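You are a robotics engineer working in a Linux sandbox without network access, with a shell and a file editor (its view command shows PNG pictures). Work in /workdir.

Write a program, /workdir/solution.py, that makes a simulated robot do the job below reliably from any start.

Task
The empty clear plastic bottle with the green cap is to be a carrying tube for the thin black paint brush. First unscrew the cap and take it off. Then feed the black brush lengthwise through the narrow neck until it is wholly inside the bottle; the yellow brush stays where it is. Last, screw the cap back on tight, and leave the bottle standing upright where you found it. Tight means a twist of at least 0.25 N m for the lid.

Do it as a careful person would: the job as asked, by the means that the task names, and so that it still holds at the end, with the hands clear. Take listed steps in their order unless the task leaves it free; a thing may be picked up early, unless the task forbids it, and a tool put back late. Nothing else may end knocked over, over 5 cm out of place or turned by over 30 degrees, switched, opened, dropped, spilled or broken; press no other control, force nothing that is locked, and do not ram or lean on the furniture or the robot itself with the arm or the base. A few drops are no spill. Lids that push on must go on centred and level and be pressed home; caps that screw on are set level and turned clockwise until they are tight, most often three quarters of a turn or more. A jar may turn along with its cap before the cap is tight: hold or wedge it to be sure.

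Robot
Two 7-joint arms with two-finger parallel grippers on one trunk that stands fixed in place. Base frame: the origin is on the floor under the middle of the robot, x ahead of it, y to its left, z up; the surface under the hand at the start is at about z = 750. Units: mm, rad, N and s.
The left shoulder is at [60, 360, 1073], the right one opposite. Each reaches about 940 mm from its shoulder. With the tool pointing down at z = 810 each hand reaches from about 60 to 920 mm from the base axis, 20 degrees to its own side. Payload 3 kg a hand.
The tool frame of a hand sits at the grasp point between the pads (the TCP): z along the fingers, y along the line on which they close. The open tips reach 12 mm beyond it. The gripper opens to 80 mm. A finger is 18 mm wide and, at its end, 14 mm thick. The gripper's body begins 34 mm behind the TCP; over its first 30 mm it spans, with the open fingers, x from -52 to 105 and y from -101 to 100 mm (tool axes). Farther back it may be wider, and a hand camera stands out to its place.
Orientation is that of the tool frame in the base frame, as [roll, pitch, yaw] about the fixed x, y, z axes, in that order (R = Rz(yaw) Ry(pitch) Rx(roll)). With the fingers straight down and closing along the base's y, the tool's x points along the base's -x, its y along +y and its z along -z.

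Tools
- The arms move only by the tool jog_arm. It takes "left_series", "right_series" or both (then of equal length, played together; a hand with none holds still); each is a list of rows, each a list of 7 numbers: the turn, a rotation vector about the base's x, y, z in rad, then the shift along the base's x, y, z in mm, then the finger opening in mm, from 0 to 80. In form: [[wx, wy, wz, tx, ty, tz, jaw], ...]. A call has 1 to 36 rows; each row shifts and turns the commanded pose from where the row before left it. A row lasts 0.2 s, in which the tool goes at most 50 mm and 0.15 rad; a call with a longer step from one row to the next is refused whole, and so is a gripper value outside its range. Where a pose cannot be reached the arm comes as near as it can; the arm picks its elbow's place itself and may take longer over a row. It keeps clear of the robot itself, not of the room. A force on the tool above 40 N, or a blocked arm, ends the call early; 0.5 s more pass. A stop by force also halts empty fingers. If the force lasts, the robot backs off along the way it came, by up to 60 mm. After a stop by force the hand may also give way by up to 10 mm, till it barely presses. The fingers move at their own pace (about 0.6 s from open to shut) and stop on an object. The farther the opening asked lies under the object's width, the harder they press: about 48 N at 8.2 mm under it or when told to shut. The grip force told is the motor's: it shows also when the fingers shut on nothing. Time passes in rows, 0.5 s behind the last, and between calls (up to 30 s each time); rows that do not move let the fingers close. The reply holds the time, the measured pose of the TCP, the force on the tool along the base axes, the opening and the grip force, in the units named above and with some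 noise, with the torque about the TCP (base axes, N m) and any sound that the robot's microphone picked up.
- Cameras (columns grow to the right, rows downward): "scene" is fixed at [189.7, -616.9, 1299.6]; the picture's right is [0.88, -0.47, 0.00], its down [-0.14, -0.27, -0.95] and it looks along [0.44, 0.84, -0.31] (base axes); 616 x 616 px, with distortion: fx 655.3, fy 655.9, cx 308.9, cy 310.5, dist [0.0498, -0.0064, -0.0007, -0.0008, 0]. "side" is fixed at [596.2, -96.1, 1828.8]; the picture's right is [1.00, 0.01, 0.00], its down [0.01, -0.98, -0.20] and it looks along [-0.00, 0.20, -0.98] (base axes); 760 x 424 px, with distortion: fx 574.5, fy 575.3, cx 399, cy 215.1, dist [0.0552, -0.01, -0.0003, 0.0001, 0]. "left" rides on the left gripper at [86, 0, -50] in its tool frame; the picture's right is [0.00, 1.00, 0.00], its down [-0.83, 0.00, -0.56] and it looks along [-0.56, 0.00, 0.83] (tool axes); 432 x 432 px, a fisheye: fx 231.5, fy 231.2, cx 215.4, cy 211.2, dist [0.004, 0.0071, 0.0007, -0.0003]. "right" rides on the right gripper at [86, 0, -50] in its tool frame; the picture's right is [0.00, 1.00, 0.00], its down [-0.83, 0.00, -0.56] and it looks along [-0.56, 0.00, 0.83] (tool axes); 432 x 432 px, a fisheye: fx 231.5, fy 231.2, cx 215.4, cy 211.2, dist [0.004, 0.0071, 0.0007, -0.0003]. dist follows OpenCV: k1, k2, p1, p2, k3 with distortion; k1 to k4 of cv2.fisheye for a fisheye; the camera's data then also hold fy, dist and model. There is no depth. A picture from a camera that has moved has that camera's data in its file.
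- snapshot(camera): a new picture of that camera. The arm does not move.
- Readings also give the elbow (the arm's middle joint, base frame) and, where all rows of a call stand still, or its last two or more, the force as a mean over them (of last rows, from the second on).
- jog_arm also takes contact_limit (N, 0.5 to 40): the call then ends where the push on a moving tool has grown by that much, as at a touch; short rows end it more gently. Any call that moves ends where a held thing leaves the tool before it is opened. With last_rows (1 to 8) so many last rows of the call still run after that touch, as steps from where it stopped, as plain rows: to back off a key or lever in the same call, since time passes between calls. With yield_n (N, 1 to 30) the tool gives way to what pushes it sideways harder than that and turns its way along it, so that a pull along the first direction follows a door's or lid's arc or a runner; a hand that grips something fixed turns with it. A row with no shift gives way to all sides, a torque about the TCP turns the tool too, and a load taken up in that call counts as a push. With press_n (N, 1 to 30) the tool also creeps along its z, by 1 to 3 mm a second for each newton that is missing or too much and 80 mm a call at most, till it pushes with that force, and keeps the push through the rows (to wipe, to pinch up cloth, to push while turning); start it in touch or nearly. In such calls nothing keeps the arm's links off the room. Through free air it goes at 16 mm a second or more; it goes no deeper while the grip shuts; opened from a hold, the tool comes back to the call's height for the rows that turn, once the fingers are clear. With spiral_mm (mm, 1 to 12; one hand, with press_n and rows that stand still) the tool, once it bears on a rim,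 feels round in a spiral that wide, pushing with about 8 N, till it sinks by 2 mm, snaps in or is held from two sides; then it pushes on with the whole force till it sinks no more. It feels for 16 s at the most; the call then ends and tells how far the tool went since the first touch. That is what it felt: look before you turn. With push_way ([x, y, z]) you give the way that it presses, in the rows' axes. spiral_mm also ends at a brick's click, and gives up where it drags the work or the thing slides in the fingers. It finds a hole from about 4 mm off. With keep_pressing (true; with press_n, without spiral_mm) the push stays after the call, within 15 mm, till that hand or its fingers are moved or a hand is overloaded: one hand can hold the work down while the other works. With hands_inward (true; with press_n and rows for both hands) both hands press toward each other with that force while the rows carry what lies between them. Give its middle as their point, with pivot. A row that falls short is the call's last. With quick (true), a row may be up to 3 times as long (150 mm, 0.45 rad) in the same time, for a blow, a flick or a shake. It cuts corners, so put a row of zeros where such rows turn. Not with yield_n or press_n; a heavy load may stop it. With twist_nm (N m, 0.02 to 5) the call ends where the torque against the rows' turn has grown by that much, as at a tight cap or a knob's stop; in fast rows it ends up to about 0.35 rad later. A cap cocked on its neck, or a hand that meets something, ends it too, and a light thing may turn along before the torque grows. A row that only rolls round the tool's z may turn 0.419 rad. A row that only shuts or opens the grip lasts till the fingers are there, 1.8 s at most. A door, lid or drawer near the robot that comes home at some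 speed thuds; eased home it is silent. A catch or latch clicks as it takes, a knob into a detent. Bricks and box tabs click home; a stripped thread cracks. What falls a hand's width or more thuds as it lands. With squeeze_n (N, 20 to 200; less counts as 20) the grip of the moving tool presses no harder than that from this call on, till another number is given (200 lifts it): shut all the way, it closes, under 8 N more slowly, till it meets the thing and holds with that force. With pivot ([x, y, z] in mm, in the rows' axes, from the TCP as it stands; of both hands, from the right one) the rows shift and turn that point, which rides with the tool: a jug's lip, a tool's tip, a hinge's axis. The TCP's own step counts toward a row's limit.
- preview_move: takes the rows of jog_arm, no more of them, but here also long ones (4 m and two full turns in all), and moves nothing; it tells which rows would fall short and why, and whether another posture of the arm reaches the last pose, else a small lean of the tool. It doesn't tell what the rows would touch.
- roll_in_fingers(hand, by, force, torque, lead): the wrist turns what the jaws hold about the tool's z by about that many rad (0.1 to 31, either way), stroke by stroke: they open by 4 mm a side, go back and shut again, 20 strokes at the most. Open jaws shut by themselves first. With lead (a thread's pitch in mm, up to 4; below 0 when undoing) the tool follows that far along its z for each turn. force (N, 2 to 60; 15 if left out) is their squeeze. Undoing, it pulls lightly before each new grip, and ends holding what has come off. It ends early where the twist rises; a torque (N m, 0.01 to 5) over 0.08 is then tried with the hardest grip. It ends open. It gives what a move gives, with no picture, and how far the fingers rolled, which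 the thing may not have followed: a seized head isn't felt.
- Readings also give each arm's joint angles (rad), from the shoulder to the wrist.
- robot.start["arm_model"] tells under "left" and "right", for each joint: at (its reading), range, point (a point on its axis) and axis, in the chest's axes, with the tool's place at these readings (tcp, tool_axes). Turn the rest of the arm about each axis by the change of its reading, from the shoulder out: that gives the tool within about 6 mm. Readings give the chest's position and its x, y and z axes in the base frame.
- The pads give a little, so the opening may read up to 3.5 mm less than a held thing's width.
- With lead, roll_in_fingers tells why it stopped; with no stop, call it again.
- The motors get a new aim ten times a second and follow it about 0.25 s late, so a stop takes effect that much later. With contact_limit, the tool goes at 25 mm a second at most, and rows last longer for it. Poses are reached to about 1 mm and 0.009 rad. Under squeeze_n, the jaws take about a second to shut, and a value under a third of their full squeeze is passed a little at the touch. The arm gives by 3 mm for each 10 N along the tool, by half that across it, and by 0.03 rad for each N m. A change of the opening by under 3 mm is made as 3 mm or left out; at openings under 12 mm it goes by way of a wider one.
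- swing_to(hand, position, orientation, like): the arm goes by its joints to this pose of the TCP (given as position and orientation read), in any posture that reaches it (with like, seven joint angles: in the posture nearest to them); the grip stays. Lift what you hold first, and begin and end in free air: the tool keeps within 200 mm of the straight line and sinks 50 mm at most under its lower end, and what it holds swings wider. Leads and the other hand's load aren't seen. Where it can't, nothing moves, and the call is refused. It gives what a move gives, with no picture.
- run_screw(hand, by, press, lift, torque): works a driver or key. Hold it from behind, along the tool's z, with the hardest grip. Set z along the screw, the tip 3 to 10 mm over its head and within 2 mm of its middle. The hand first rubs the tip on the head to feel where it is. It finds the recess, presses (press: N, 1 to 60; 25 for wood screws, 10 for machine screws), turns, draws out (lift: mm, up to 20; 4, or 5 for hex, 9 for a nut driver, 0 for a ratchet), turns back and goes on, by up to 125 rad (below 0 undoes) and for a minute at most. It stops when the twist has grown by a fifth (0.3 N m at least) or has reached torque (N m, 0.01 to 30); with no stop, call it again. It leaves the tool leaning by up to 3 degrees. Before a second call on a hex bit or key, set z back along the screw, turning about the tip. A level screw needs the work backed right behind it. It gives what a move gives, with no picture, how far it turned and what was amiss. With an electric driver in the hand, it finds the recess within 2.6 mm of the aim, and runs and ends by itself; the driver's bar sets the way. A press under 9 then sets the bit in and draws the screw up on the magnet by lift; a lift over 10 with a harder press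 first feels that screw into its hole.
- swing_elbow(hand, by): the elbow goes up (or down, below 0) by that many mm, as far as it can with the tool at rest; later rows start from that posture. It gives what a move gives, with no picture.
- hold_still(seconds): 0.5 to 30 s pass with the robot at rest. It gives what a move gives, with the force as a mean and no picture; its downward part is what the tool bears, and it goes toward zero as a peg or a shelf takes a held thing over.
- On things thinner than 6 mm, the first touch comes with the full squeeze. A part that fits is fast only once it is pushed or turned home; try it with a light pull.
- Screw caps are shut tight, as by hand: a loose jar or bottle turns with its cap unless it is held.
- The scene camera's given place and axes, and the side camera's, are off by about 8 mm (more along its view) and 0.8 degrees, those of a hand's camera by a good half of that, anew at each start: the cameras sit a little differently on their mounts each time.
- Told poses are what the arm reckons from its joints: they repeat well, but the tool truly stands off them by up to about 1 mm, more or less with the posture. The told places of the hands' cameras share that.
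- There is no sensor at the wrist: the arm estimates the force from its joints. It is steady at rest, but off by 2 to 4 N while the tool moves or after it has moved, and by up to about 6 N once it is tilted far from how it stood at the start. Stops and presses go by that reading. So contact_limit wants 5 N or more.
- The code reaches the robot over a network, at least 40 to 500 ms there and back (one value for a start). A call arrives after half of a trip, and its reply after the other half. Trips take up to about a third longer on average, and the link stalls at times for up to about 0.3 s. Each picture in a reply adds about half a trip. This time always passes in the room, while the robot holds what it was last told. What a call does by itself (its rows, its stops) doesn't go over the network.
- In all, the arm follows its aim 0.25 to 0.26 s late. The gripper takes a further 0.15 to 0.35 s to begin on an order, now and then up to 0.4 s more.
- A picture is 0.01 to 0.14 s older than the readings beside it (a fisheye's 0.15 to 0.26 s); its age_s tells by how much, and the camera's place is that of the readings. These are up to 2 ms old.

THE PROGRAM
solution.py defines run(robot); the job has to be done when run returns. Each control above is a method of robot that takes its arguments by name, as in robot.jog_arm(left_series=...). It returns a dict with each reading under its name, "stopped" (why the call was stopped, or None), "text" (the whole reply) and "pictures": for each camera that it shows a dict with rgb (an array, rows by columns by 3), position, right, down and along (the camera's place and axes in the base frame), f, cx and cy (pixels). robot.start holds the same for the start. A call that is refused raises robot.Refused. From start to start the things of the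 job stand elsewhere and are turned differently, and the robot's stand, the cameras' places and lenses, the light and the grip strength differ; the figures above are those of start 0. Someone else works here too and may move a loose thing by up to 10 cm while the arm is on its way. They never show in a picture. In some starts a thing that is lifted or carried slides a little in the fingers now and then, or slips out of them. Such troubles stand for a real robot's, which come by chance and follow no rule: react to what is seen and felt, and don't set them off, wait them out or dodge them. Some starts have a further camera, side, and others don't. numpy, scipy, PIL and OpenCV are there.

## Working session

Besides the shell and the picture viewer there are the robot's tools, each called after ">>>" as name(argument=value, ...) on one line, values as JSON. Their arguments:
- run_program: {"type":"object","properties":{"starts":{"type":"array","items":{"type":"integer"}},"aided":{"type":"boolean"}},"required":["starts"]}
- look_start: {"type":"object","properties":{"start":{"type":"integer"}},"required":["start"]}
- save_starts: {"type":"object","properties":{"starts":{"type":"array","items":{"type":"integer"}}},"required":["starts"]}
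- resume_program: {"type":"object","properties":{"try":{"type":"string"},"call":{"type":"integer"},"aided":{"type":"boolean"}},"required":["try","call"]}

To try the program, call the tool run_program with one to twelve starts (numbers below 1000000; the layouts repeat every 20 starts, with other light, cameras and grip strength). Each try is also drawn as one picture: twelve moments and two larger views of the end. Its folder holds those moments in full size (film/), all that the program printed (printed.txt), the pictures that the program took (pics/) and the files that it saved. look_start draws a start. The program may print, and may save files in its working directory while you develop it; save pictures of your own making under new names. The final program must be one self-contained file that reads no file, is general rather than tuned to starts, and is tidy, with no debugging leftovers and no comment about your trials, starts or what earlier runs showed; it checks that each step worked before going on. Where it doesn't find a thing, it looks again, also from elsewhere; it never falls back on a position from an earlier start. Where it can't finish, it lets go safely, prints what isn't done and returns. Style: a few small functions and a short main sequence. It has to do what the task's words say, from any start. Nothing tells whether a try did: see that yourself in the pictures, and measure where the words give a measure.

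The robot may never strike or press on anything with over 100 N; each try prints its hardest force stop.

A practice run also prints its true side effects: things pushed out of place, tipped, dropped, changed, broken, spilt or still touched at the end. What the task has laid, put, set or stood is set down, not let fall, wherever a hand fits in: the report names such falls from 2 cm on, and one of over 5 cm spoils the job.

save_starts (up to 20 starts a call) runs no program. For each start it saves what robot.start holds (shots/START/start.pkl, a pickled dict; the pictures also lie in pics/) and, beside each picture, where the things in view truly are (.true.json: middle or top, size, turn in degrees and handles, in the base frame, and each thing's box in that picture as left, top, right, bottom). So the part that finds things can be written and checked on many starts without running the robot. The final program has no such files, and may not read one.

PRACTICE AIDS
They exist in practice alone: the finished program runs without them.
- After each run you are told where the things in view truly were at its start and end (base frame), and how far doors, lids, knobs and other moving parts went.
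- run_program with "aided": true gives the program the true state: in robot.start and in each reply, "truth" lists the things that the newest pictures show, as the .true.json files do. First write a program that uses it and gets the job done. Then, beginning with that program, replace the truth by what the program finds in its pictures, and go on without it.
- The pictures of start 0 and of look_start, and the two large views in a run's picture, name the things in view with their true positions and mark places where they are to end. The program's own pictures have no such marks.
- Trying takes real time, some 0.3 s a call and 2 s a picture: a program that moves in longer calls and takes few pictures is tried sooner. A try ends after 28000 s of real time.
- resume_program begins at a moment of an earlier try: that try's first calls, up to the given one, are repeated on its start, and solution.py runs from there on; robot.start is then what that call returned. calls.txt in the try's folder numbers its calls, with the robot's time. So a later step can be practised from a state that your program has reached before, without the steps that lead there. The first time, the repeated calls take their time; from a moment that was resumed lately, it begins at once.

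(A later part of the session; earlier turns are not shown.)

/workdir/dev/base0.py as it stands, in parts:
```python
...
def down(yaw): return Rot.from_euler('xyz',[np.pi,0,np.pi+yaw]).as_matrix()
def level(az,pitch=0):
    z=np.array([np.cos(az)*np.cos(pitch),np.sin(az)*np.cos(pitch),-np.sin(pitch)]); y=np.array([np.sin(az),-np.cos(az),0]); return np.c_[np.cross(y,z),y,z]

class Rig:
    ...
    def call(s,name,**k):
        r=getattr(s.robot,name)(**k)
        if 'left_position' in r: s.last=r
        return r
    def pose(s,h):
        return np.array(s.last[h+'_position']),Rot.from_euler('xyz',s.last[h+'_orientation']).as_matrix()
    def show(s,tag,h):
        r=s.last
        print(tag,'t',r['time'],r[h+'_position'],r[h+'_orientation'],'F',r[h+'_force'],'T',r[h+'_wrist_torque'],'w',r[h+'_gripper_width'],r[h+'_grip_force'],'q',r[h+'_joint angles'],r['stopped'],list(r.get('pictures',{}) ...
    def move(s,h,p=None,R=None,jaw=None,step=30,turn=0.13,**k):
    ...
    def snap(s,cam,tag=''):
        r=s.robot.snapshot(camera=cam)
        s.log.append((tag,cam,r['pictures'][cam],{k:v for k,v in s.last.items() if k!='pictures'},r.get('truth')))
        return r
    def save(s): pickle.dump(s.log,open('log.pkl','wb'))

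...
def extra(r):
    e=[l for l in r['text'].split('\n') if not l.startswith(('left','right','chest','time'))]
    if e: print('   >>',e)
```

```bash
cd /workdir/runs/004_start7; head -32 printed.txt | cut -c1-250;  python3 -c "
import pickle,cv2,numpy as np
L=pickle.load(open('log.pkl','rb'))
ims=[l[2]['rgb'][:,:,::-1] for l in L]
print(len(ims))
ims+=[ims[0]*0]*4
cv2.imwrite('/tmp/a.png',np.vstack([np.hstack(ims[i*4+1:i*4+5]) for i in range(4)]))
"
```

```text
at t 13.6 [569.4, -51.6, 865.2] [1.431, -1.569, 0.138] F [3.6, 1.1, 4.9] T [0.21, -0.17, -0.55] w 80.0 0.1 q [0.295, 0.737, 0.124, 1.95, 1.887, 1.333, 0.41] None []
grip t 15.3 [569.6, -50.8, 865.3] [1.511, -1.569, 0.058] F [3.1, 0.6, 4.9] T [0.14, -0.28, -0.44] w 60.0 24.0 q [0.293, 0.735, 0.122, 1.95, 1.885, 1.335, 0.41] None []
   truth [('soda b', [570.0, -54.0, 866.0], 154.0, 0), ('black ', [480.0, 150.0, 753.0], 180.0, 89), ('lid', [569.0, -54.0, 978.0], 154.0, 0)]
at t 17.5 [570.2, -53.7, 984.3] [-3.14, 0.001, 2.182] F [0.4, 1.7, 1.5] T [-0.03, 0.07, -0.07] w 50.0 0.0 q [0.375, 0.236, 0.175, 1.998, -0.052, 0.913, 1.536] None []
grip t 18.7 [570.0, -53.7, 984.3] [-3.14, 0.001, 2.182] F [0.0, 1.4, 1.7] T [-0.04, 0.1, -0.08] w 30.4 39.8 q [0.375, 0.236, 0.175, 1.998, -0.052, 0.913, 1.536] None []
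roll t 36.9 [569.3, -53.9, 992.2] [-3.136, 0.0, 1.325] F [1.9, 0.3, -1.0] T [0.13, 0.2, -0.19] w 30.4 39.2 q [-0.422, 0.412, 1.044, 1.974, -0.421, 0.995, -3.644] it has come off its thread and is still held []
   >> ['fingers rolled: -5.428', 'strokes: 3', 'stopped: it has come off its thread and is still held']
   truth [('soda b', [570.0, -54.0, 867.0], 154.0, 0), ('black ', [480.0, 150.0, 753.0], 180.0, 89), ('lid', [570.0, -54.0, 986.0], 104.0, 0)]
away t 47.9 [418.7, -173.3, 1052.0] [3.141, 0.002, -2.602] F [1.4, 2.8, 1.8] T [-0.18, 0.16, -0.1] w 30.4 39.3 q [-0.077, -0.482, 0.527, 2.546, 0.276, 1.035, -0.283] None []
   truth [('soda b', [570.0, -54.0, 867.0], 154.0, 0), ('black ', [480.0, 150.0, 753.0], 180.0, 89), ('lid', [418.0, -174.0, 1046.0], -121.0, 0)]
open t 49.1 [569.5, -51.1, 865.3] [1.475, -1.569, 0.093] F [4.0, 0.6, 3.8] T [0.2, -0.14, -0.46] w 79.8 0.1 q [0.293, 0.735, 0.124, 1.95, 1.885, 1.335, 0.41] None []
   truth [('soda b', [569.0, -54.0, 866.0], 154.0, 0), ('black ', [480.0, 150.0, 753.0], 180.0, 89), ('lid', [418.0, -174.0, 1046.0], -121.0, 0)]
pre t 63.6 [480.1, 212.2, 775.2] [3.142, -0.002, 1.576] F [2.0, -0.7, 1.1] T [0.11, 0.31, 0.13] w 31.8 0.0 q [0.269, 0.37, 0.052, 2.545, -0.093, 0.23, -1.159] None []
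touch t 66.0 [480.0, 212.3, 762.6] [3.14, -0.002, 1.578] F [2.3, 1.1, 2.0] T [-0.19, 0.3, 0.06] w 28.8 0.0 q [0.276, 0.41, 0.044, 2.536, -0.099, 0.197, -1.15] stopped in row 9 (left hand): the force on the tool changed by as much as was asked; the co
   >> ["stopped in row 9 (left hand): the force on the tool changed by as much as was asked; the commanded pose now lies on the row's line, as far along as the tool got"]
still t 67.0 [480.1, 212.3, 762.6] [3.14, -0.002, 1.578] F [2.4, 0.9, 2.0] T [-0.19, 0.33, 0.07] w 28.8 0.1 q [0.276, 0.41, 0.044, 2.536, -0.099, 0.197, -1.15] None []
zero t 67.8 [480.1, 212.4, 762.6] [3.14, -0.002, 1.578] F [2.4, 1.0, 2.1] T [-0.18, 0.29, 0.07] w 28.8 0.0 q [0.276, 0.41, 0.044, 2.536, -0.099, 0.197, -1.15] None []
up1 t 68.6 [480.0, 212.2, 763.6] [3.14, -0.002, 1.578] F [1.6, 0.9, 1.6] T [-0.08, 0.12, 0.11] w 28.8 0.0 q [0.274, 0.407, 0.045, 2.536, -0.099, 0.199, -1.15] None []
grip t 70.3 [479.8, 212.1, 763.5] [-3.14, 0.005, 1.576] F [1.4, 1.4, 1.4] T [-0.07, 0.08, 0.11] w 4.4 40.5 q [0.26, 0.407, 0.058, 2.536, -0.093, 0.201, -1.162] None []
   truth [('soda b', [569.0, -54.0, 866.0], 154.0, 0), ('black ', [480.0, 150.0, 753.0], -180.0, 89), ('lid', [418.0, -174.0, 1046.0], -123.0, 0)]
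lift t 71.8 [480.0, 212.5, 800.1] [-3.14, 0.003, 1.576] F [1.4, 0.2, 0.3] T [-0.04, 0.04, 0.17] w 4.4 40.2 q [0.234, 0.291, 0.087, 2.564, -0.072, 0.288, -1.178] None []
   truth [('soda b', [569.0, -54.0, 866.0], 154.0, 0), ('black ', [480.0, 151.0, 789.0], -180.0, 89), ('lid', [418.0, -174.0, 1046.0], -123.0, 0)]
up t 83.1 [479.9, 212.1, 1170.6] [2.531, -1.567, -0.962] F [3.1, 0.8, 4.7] T [0.21, -0.16, -0.32] w 4.4 39.6 q [-0.099, -0.244, -0.061, 2.482, 1.457, 1.686, 0.899] None []
   truth [('soda b', [569.0, -54.0, 866.0], 154.0, 0), ('black ', [480.0, 201.0, 1110.0], 0.0, 1), ('lid', [418.0, -174.0, 1047.0], -123.0, 0)]
over t 85.8 [570.2, -44.7, 1159.3] [0.97, -1.564, 0.602] F [2.7, 0.6, 4.2] T [0.17, -0.23, -0.28] w 4.4 40.5 q [0.192, 0.143, 0.241, 2.063, 1.815, 1.208, 0.892] None []
   truth [('soda b', [569.0, -54.0, 866.0], 154.0, 0), ('black ', [570.0, -56.0, 1098.0], 0.0, 1), ('lid', [418.0, -174.0, 1047.0], -123.0, 0)]
   truth [('soda b', [569.0, -54.0, 866.0], 154.0, 0), ('black ', [570.0, -56.0, 1098.0], 0.0, 1), ('lid', [418.0, -174.0, 1046.0], -123.0, 0)]
   truth [('soda b', [569.0, -54.0, 866.0], 154.0, 0), ('black ', [570.0, -56.0, 1060.0], 0.0, 1), ('lid', [418.0, -174.0, 1046.0], -123.0, 0)]
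in t 90.5 [569.6, -45.5, 995.1] [2.681, -1.567, -1.106] F [3.3, -0.1, 4.8] T [0.17, -0.13, -0.32] w 4.4 40.0 q [0.192, 0.435, 0.237, 2.072, 1.85, 1.25, 0.583] None []
   truth [('soda b', [569.0, -54.0, 866.0], 154.0, 0), ('black ', [570.0, -57.0, 934.0], 0.0, 1), ('lid', [418.0, -174.0, 1047.0], -123.0, 0)]
   truth [('soda b', [569.0, -54.0, 866.0], 154.0, 0), ('black ', [570.0, -49.0, 844.0], 0.0, 5), ('lid', [418.0, -174.0, 1047.0], -123.0, 0)]
at t 99.8 [569.7, -50.8, 864.7] [1.463, -1.571, 0.106] F [3.7, 0.2, 4.3] T [0.11, -0.11, -0.41] w 79.5 0.1 q [0.18, 0.752, 0.248, 1.944, 1.834, 1.269, 0.391] None []
17
```

View /tmp/a.png

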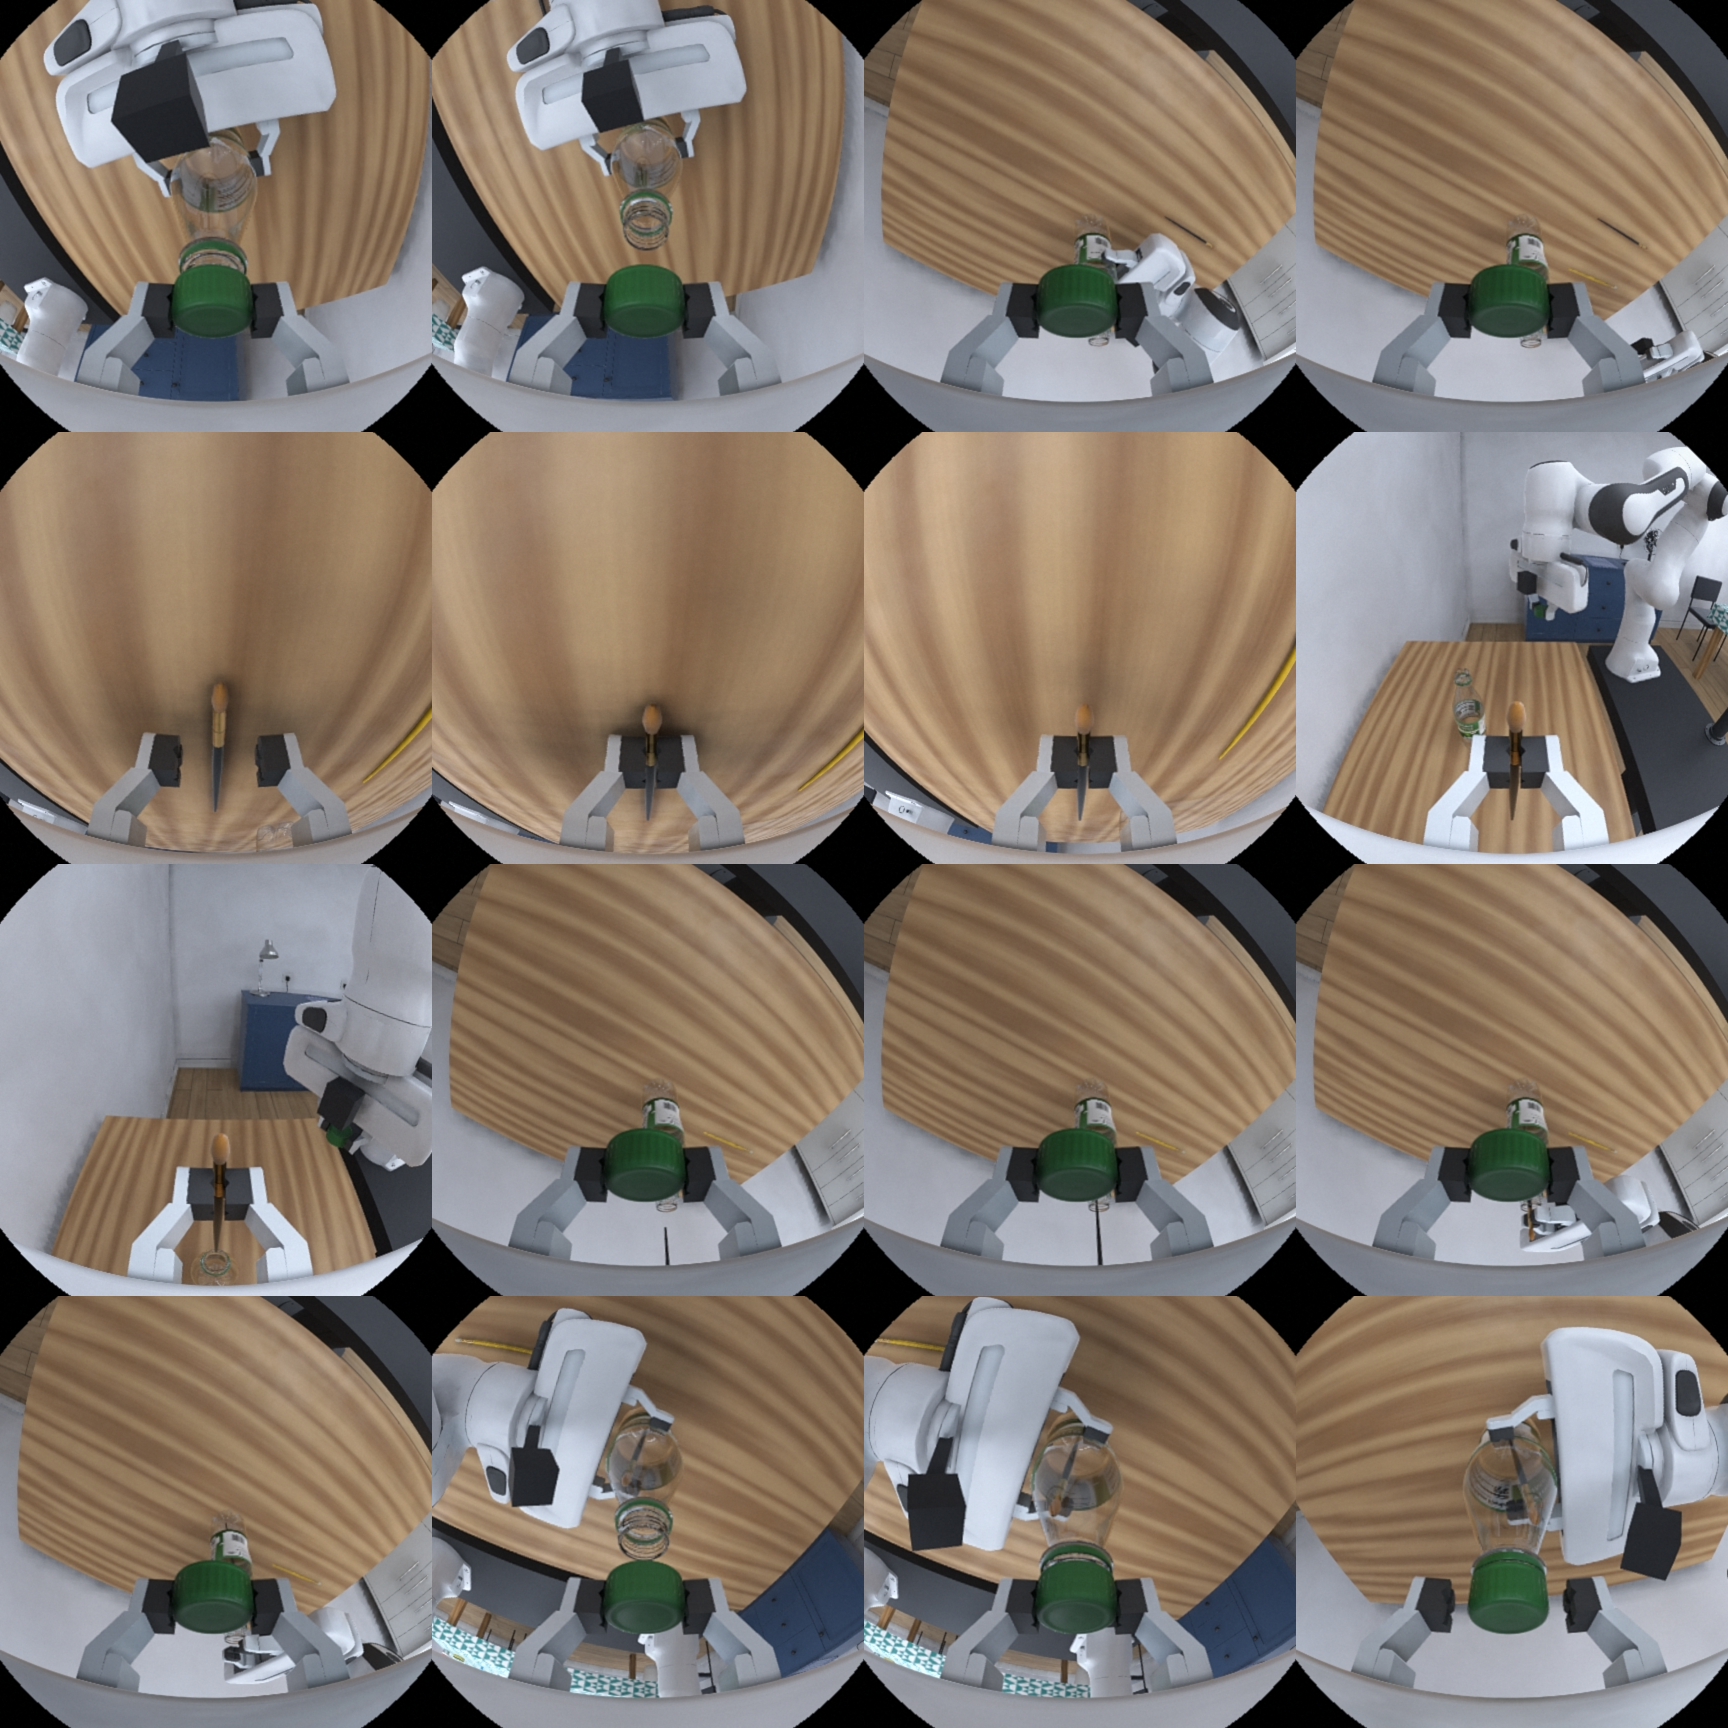

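```bash
cd /workdir; sed -n 50,67p runs/004_start7/calls.txt | tr '\n' ';'
cat dev/base0.py > solution.py; cat >> solution.py <<'EOF'

def run(robot):
    g=Rig(robot); g.jaw={'left':0,'right':0}
    def lid():
        r=g.robot.snapshot(camera='right'); T={t['name']:t for t in r['truth']}
        return [(T[n]['centre'],T[n]['yaw'],T[n]['tilt']) for n in ('lid','soda bottle')]
    c=np.array([570,-54,0.]); az=0.54
    for dx,dy,tilt in [(0,0,0),(1.5,0,0),(3,0,0),(0,3,0),(0,0,0.07),(0,0,0.14),(5,0,0)]:
        R=down(az+1.5); Rt=R@Rot.from_rotvec([0,tilt,0]).as_matrix(); o=R@[dx,dy,0]
        g.move('right',c+o+[0,0,1010],Rt,jaw=0); g.move('right',c+o+[0,0,1003],Rt)
        r=g.move('right',c+o+[0,0,980],step=2,contact_limit=5); print('CASE',dx,dy,tilt,'touch',r['right_position'],r['right_force'],lid())
        g.move('right',jaw=45); print('   let go',lid())
        g.move('right',c+[0,0,988],R,jaw=45)
        r=g.call('roll_in_fingers',hand='right',by=15,force=30,lead=3,torque=0.45); extra(r); print('   ',r['right_position'],lid())
        if dx==0 and dy==0 and tilt==0:
            g.move('right',c+[0,0,984],down(az),jaw=45); g.move('right',jaw=0,squeeze_n=45)
            for i in range(7):
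                r=g.call('jog_arm',right_series=[[0,0,-0.025,0,0,0,0]]); print('      tq',r['right_orientation'][2],r['right_wrist_torque'][2],r['left_wrist_torque'][2],lid()[0][1] if i%3==0 else '')
                if r['right_wrist_torque'][2]>0.7: break
            g.move('right',jaw=45)
        g.move('right',c+[0,0,984],down(az),jaw=45)
        r=g.call('roll_in_fingers',hand='right',by=-15,force=30,lead=-3); extra(r); print('   ',r['right_position'],lid())
        g.move('right',g.pose('right')[0]+[0,0,20],jaw=0)
EOF
```

```text
50 93.4 s hold_still;51 93.4 s snapshot;52 94.8 s jog_arm;53 96.5 s jog_arm;54 97.3 s jog_arm;55 99.8 s jog_arm;56 101.4 s jog_arm;57 104.4 s jog_arm;58 107.3 s jog_arm;59 107.4 s snapshot;60 108.2 s jog_arm;61 110.1 s jog_arm;62 110.2 s snapshot;63 128.0 s roll_in_fingers;64 128.0 s snapshot;65 129.2 s jog_arm;66 130.4 s jog_arm;67 132.3 s jog_arm;
```

>>> resume_program(try="004_start7", call=58, aided=true)

```text
start 7: the program ran to its end; ended at 735 s after 102 calls; force stops 0; side effects: soda broken; soda is still touched; picture: runs/005_start7/film.png
truly, at the start (base frame, mm): soda bottle middle [570.0, -54.0, 866.0], turned 154.0 degrees; black paint brush middle [480.0, 150.0, 753.0], turned 180.0 degrees; lid middle [570.0, -54.0, 978.0], turned 154.0 degrees
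truly, at the end (base frame, mm): soda bottle middle [570.0, -51.0, 868.0], turned 139.0 degrees; black paint brush middle [570.0, -54.0, 845.0], turned -17.0 degrees; lid middle [611.0, -100.0, 758.0], turned -98.0 degrees; yellow paint brush middle [620.0, 190.0, 753.0], turned 180.0 degrees
.0, 758.0], -98.0, 180), ([570.0, -52.0, 867.0], 140.0, 1)]
   let go [([611.0, -100.0, 758.0], -98.0, 180), ([570.0, -52.0, 867.0], 140.0, 1)]
   >> ['fingers rolled: 3.194', 'strokes: 4', 'stopped: it turns too hard, or the strokes slip, at about 0.43 N m']
    [570.8, -53.5, 987.1] [([611.0, -100.0, 758.0], -98.0, 180), ([570.0, -53.0, 867.0], 135.0, 0)]
   >> ['fingers rolled: -3.91', 'strokes: 6', 'stopped: it turns too hard, or the strokes slip, at about 0.72 N m']
    [570.3, -53.6, 986.2] [([611.0, -100.0, 758.0], -98.0, 180), ([570.0, -52.0, 869.0], 138.0, 1)]
CASE 0 0 0.07 touch [570.1, -53.4, 997.3] [2.1, 0.8, 3.1] [([611.0, -100.0, 758.0], -98.0, 180), ([570.0, -52.0, 867.0], 138.0, 1)]
   let go [([611.0, -100.0, 758.0], -98.0, 180), ([570.0, -52.0, 867.0], 138.0, 1)]
   >> ['fingers rolled: 3.648', 'strokes: 4', 'stopped: the twist at the wrist rose to the torque asked for']
    [570.1, -53.3, 988.2] [([611.0, -100.0, 758.0], -98.0, 180), ([570.0, -51.0, 868.0], 136.0, 1)]
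   >> ['fingers rolled: -3.91', 'strokes: 6', 'stopped: it turns too hard, or the strokes slip, at about 0.62 N m']
    [570.2, -54.1, 986.1] [([611.0, -100.0, 758.0], -98.0, 180), ([570.0, -53.0, 868.0], 139.0, 0)]
CASE 0 0 0.14 touch [569.7, -53.5, 997.2] [2.3, -0.2, 3.5] [([611.0, -100.0, 758.0], -98.0, 180), ([570.0, -52.0, 867.0], 139.0, 0)]
   let go [([611.0, -100.0, 758.0], -98.0, 180), ([570.0, -52.0, 867.0], 139.0, 0)]
   >> ['fingers rolled: 4.259', 'strokes: 6', 'stopped: the twist at the wrist rose to the torque asked for']
    [569.4, -53.0, 988.2] [([611.0, -100.0, 758.0], -98.0, 180), ([570.0, -52.0, 868.0], 135.0, 1)]
   >> ['fingers rolled: -3.91', 'strokes: 6', 'stopped: it turns too hard, or the strokes slip, at about 0.65 N m']
    [570.2, -53.1, 985.4] [([611.0, -100.0, 758.0], -98.0, 180), ([570.0, -52.0, 868.0], 140.0, 0)]
CASE 5 0 0 touch [573.1, -58.4, 996.1] [2.7, 0.3, 1.3] [([611.0, -100.0, 758.0], -98.0, 180), ([570.0, -51.0, 867.0], 140.0, 1)]
   let go [([611.0, -100.0, 758.0], -98.0, 180), ([570.0, -51.0, 867.0], 140.0, 1)]
   >> ['fingers rolled: 5.166', 'strokes: 6', 'stopped: the twist at the wrist rose to the torque asked for']
    [568.3, -51.5, 987.9] [([611.0, -100.0, 758.0], -98.0, 180), ([570.0, -51.0, 867.0], 138.0, 1)]
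   >> ['fingers rolled: -3.91', 'strokes: 6', 'stopped: it turns too hard, or the strokes slip, at about 0.61 N m']
    [569.4, -52.5, 986.5] [([611.0, -100.0, 758.0], -98.0, 180), ([570.0, -52.0, 868.0], 139.0, 0)]
```

```bash
cd /workdir; head -34 runs/005_start7/printed.txt | cut -c1-220
```

```text
CASE 0 0 0 touch [570.3, -53.8, 996.7] [3.1, 0.2, 3.0] [([571.0, -55.0, 991.0], -37.0, 0), ([569.0, -54.0, 866.0], 154.0, 0)]
   let go [([572.0, -56.0, 984.0], -37.0, 20), ([569.0, -54.0, 867.0], 154.0, 0)]
   >> ['fingers rolled: 4.555', 'strokes: 4', 'stopped: the twist at the wrist rose to the torque asked for']
    [569.0, -54.2, 984.9] [([569.0, -55.0, 979.0], 52.0, 0), ([569.0, -55.0, 867.0], 151.0, 0)]
      tq -2.618 0.24 -0.63 51.0
      tq -2.641 0.47 -0.92 
      tq -2.658 0.44 -0.92 
      tq -2.681 0.61 -1.02 50.0
      tq -2.702 0.69 -1.07 
      tq -2.724 0.76 -1.25 
   >> ['fingers rolled: -6.999', 'strokes: 4', 'stopped: it has come off its thread and is still held']
    [569.0, -53.6, 992.7] [([569.0, -55.0, 988.0], 93.0, 0), ([569.0, -55.0, 867.0], 151.0, 0)]
CASE 1.5 0 0 touch [570.7, -54.6, 996.1] [-0.5, -1.8, 2.8] [([571.0, -55.0, 991.0], -40.0, 0), ([569.0, -54.0, 867.0], 151.0, 0)]
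   let go [([572.0, -56.0, 985.0], -39.0, 24), ([569.0, -54.0, 867.0], 151.0, 0)]
   >> ['fingers rolled: 7.697', 'strokes: 5', 'stopped: the twist at the wrist rose to the torque asked for']
    [569.4, -54.1, 984.3] [([570.0, -54.0, 979.0], -136.0, 0), ([569.0, -55.0, 867.0], 145.0, 0)]
   >> ['fingers rolled: -6.999', 'strokes: 4', 'stopped: it has come off its thread and is still held']
    [568.4, -54.6, 993.1] [([569.0, -55.0, 988.0], -96.0, 0), ([569.0, -55.0, 867.0], 144.0, 0)]
CASE 3 0 0 touch [571.5, -56.2, 995.8] [1.4, 0.0, 1.8] [([572.0, -57.0, 991.0], 131.0, 0), ([569.0, -55.0, 867.0], 144.0, 0)]
   let go [([633.0, -82.0, 768.0], -67.0, 95), ([569.0, -55.0, 867.0], 144.0, 0)]
   >> ['heard: crack', 'fingers rolled: 1.431', 'strokes: 2', 'stopped: the twist at the wrist rose to the torque asked for']
    [570.2, -53.2, 987.9] [([611.0, -100.0, 758.0], -98.0, 180), ([569.0, -54.0, 867.0], 136.0, 1)]
   >> ['fingers rolled: -3.91', 'strokes: 6', 'stopped: it turns too hard, or the strokes slip, at about 0.61 N m']
    [570.0, -53.8, 986.0] [([611.0, -100.0, 758.0], -98.0, 180), ([570.0, -53.0, 868.0], 140.0, 1)]
CASE 0 3 0 touch [567.6, -55.3, 996.4] [2.5, 0.6, 3.0] [([611.0, -100.0, 758.0], -98.0, 180), ([570.0, -52.0, 867.0], 140.0, 1)]
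   let go [([611.0, -100.0, 758.0], -98.0, 180), ([570.0, -52.0, 867.0], 140.0, 1)]
   >> ['fingers rolled: 3.194', 'strokes: 4', 'stopped: it turns too hard, or the strokes slip, at about 0.43 N m']
    [570.8, -53.5, 987.1] [([611.0, -100.0, 758.0], -98.0, 180), ([570.0, -53.0, 867.0], 135.0, 0)]
   >> ['fingers rolled: -3.91', 'strokes: 6', 'stopped: it turns too hard, or the strokes slip, at about 0.72 N m']
    [570.3, -53.6, 986.2] [([611.0, -100.0, 758.0], -98.0, 180), ([570.0, -52.0, 869.0], 138.0, 1)]
CASE 0 0 0.07 touch [570.1, -53.4, 997.3] [2.1, 0.8, 3.1] [([611.0, -100.0, 758.0], -98.0, 180), ([570.0, -52.0, 867.0], 138.0, 1)]
   let go [([611.0, -100.0, 758.0], -98.0, 180), ([570.0, -52.0, 867.0], 138.0, 1)]
   >> ['fingers rolled: 3.648', 'strokes: 4', 'stopped: the twist at the wrist rose to the torque asked for']
    [570.1, -53.3, 988.2] [([611.0, -100.0, 758.0], -98.0, 180), ([570.0, -51.0, 868.0], 136.0, 1)]
```

```bash
cd /workdir
cd dev; python3 -c "
import pickle,cv2,numpy as np
rows=[]
for i in (0,1,2,7,11,17):
    s=pickle.load(open(f'../shots/{i}/start.pkl','rb'))
    r=[]
    for h in ('left','right'):
        p=s['pictures'][h]; print(i,h,p['f'],p['cx'],p['cy'],p['dist'],p['rgb'].shape,s[h+'_gripper_width'])
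        r+= [p['rgb'][255:365,65:165,::-1],p['rgb'][255:365,270:370,::-1]]
    rows.append(cv2.resize(np.hstack(r),None,fx=2.3,fy=2.3,interpolation=cv2.INTER_CUBIC))
cv2.imwrite('/tmp/a.png',np.hstack([np.vstack(rows[:3]),np.vstack(rows[3:])]))
"
```

```text
0 left 231.5 215.4 211.2 [ 0.004   0.0071  0.0007 -0.0003] (432, 432, 3) 79.9
0 right 231.5 215.4 211.2 [ 0.004   0.0071  0.0007 -0.0003] (432, 432, 3) 79.9
1 left 231.5 215.4 211.2 [ 0.004   0.0071  0.0007 -0.0003] (432, 432, 3) 79.9
1 right 231.5 215.4 211.2 [ 0.004   0.0071  0.0007 -0.0003] (432, 432, 3) 79.9
2 left 231.5 215.4 211.2 [ 0.004   0.0071  0.0007 -0.0003] (432, 432, 3) 80.0
2 right 231.5 215.4 211.2 [ 0.004   0.0071  0.0007 -0.0003] (432, 432, 3) 80.0
7 left 231.5 215.4 211.2 [ 0.004   0.0071  0.0007 -0.0003] (432, 432, 3) 80.0
7 right 231.5 215.4 211.2 [ 0.004   0.0071  0.0007 -0.0003] (432, 432, 3) 80.0
11 left 231.5 215.4 211.2 [ 0.004   0.0071  0.0007 -0.0003] (432, 432, 3) 80.0
11 right 231.5 215.4 211.2 [ 0.004   0.0071  0.0007 -0.0003] (432, 432, 3) 80.0
17 left 231.5 215.4 211.2 [ 0.004   0.0071  0.0007 -0.0003] (432, 432, 3) 80.0
17 right 231.5 215.4 211.2 [ 0.004   0.0071  0.0007 -0.0003] (432, 432, 3) 80.0
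```

View /tmp/a.png

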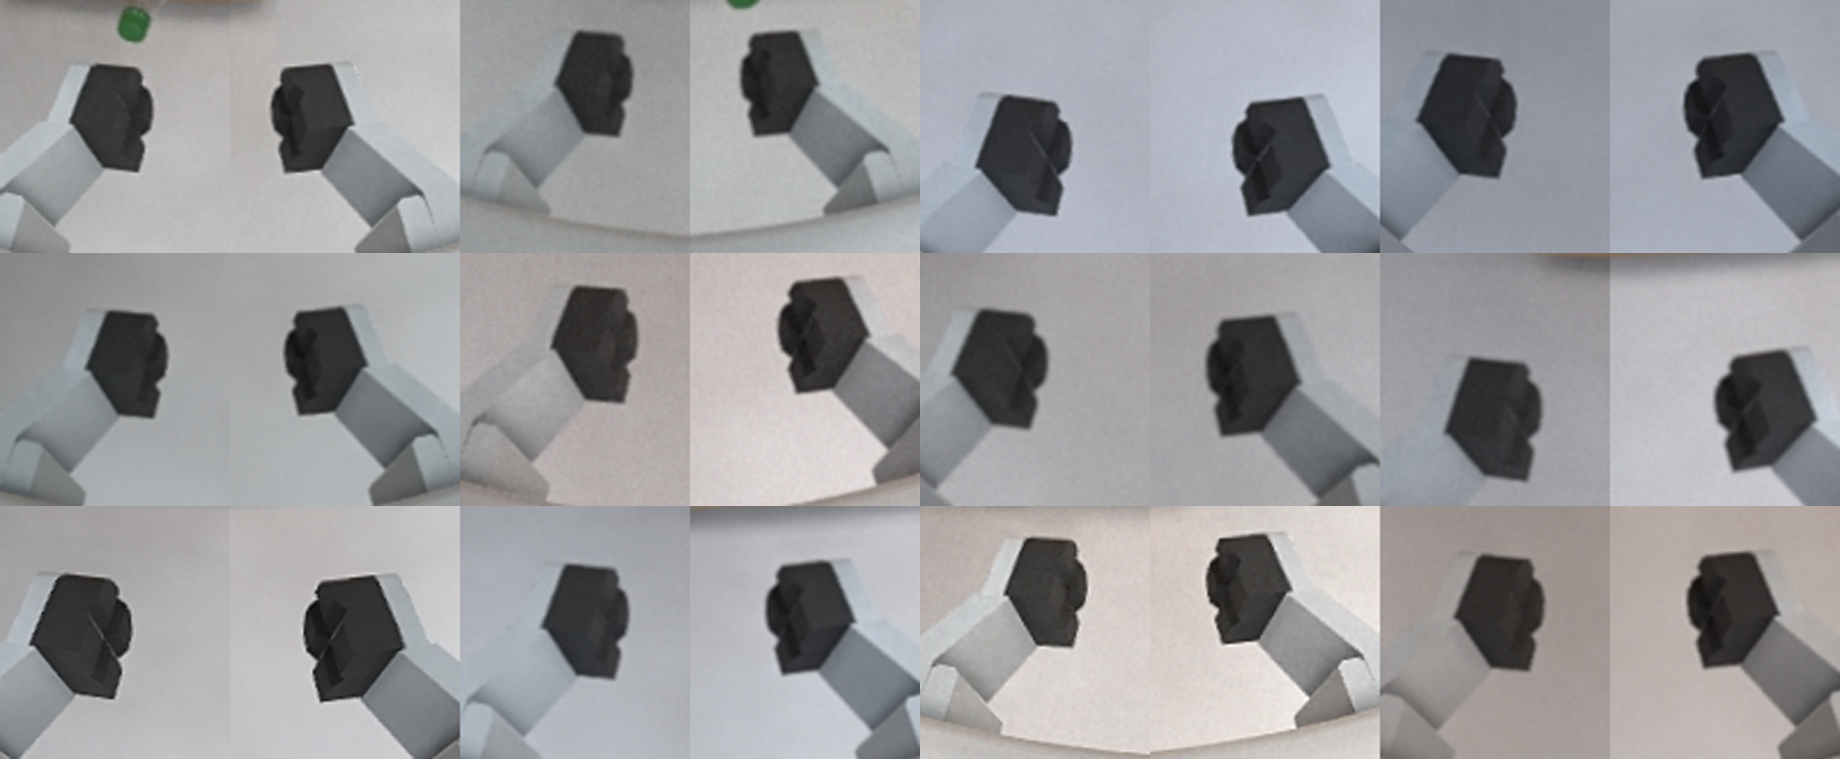

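```bash
cd /workdir; cat dev/base0.py > solution.py; cat >> solution.py <<'EOF'

def run(robot):
    g=Rig(robot)
    for c in ('left','right'): g.log.append(('start',c,robot.start['pictures'][c],{k:v for k,v in g.last.items() if k!='pictures'},robot.start['truth']))
    T={t['name']:t for t in robot.start['truth']}
    cap=np.array(T['lid']['centre']); br=np.array(T['black paint brush']['centre'])
    az=np.arctan2(cap[1]+360,cap[0]-60); u=np.array([np.cos(az),np.sin(az),0])
    g.move('left',[450,300,1200],down(0))
    for yaw,back,up,tilt in [(0,60,150,0),(0,10,45,0),(-1.5,0,45,0),(0,0,45,0),(1.5,0,45,0),(2.9,0,45,0),(2.9,0,100,0),(1.5,0,50,0.5),(1.5,0,50,-0.3)]:
        R=down(az+yaw)@Rot.from_rotvec([0,-tilt,0]).as_matrix()
        g.move('right',cap-back*u-up*R[:,2],R); g.call('hold_still',seconds=0.5); g.snap('right','cap'); g.show('v','right')
    g.move('right',[350,-400,1200],down(0))
    for yaw,up in [(0,120),(-np.pi/2,120),(0,70)]:
        g.move('left',br+[0,30,up],down(yaw)); g.snap('left','brush')
    g.move('left',br+[0,100,350],down(0.7))
    a=np.arctan2(cap[1]-360,cap[0]-60)-0.75; R=level(a)
    for back,z,roll in [(200,1000,0),(100,990,0),(100,990,0.8),(100,990,-0.8),(120,900,0)]:
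        g.move('left',np.r_[cap[:2],z]-back*R[:,2],R@Rot.from_rotvec([0,0,roll]).as_matrix()); g.call('hold_still',seconds=0.5); g.snap('left','cap'); g.show('v','left')
    g.save()
EOF
```

```text
(no output)
```

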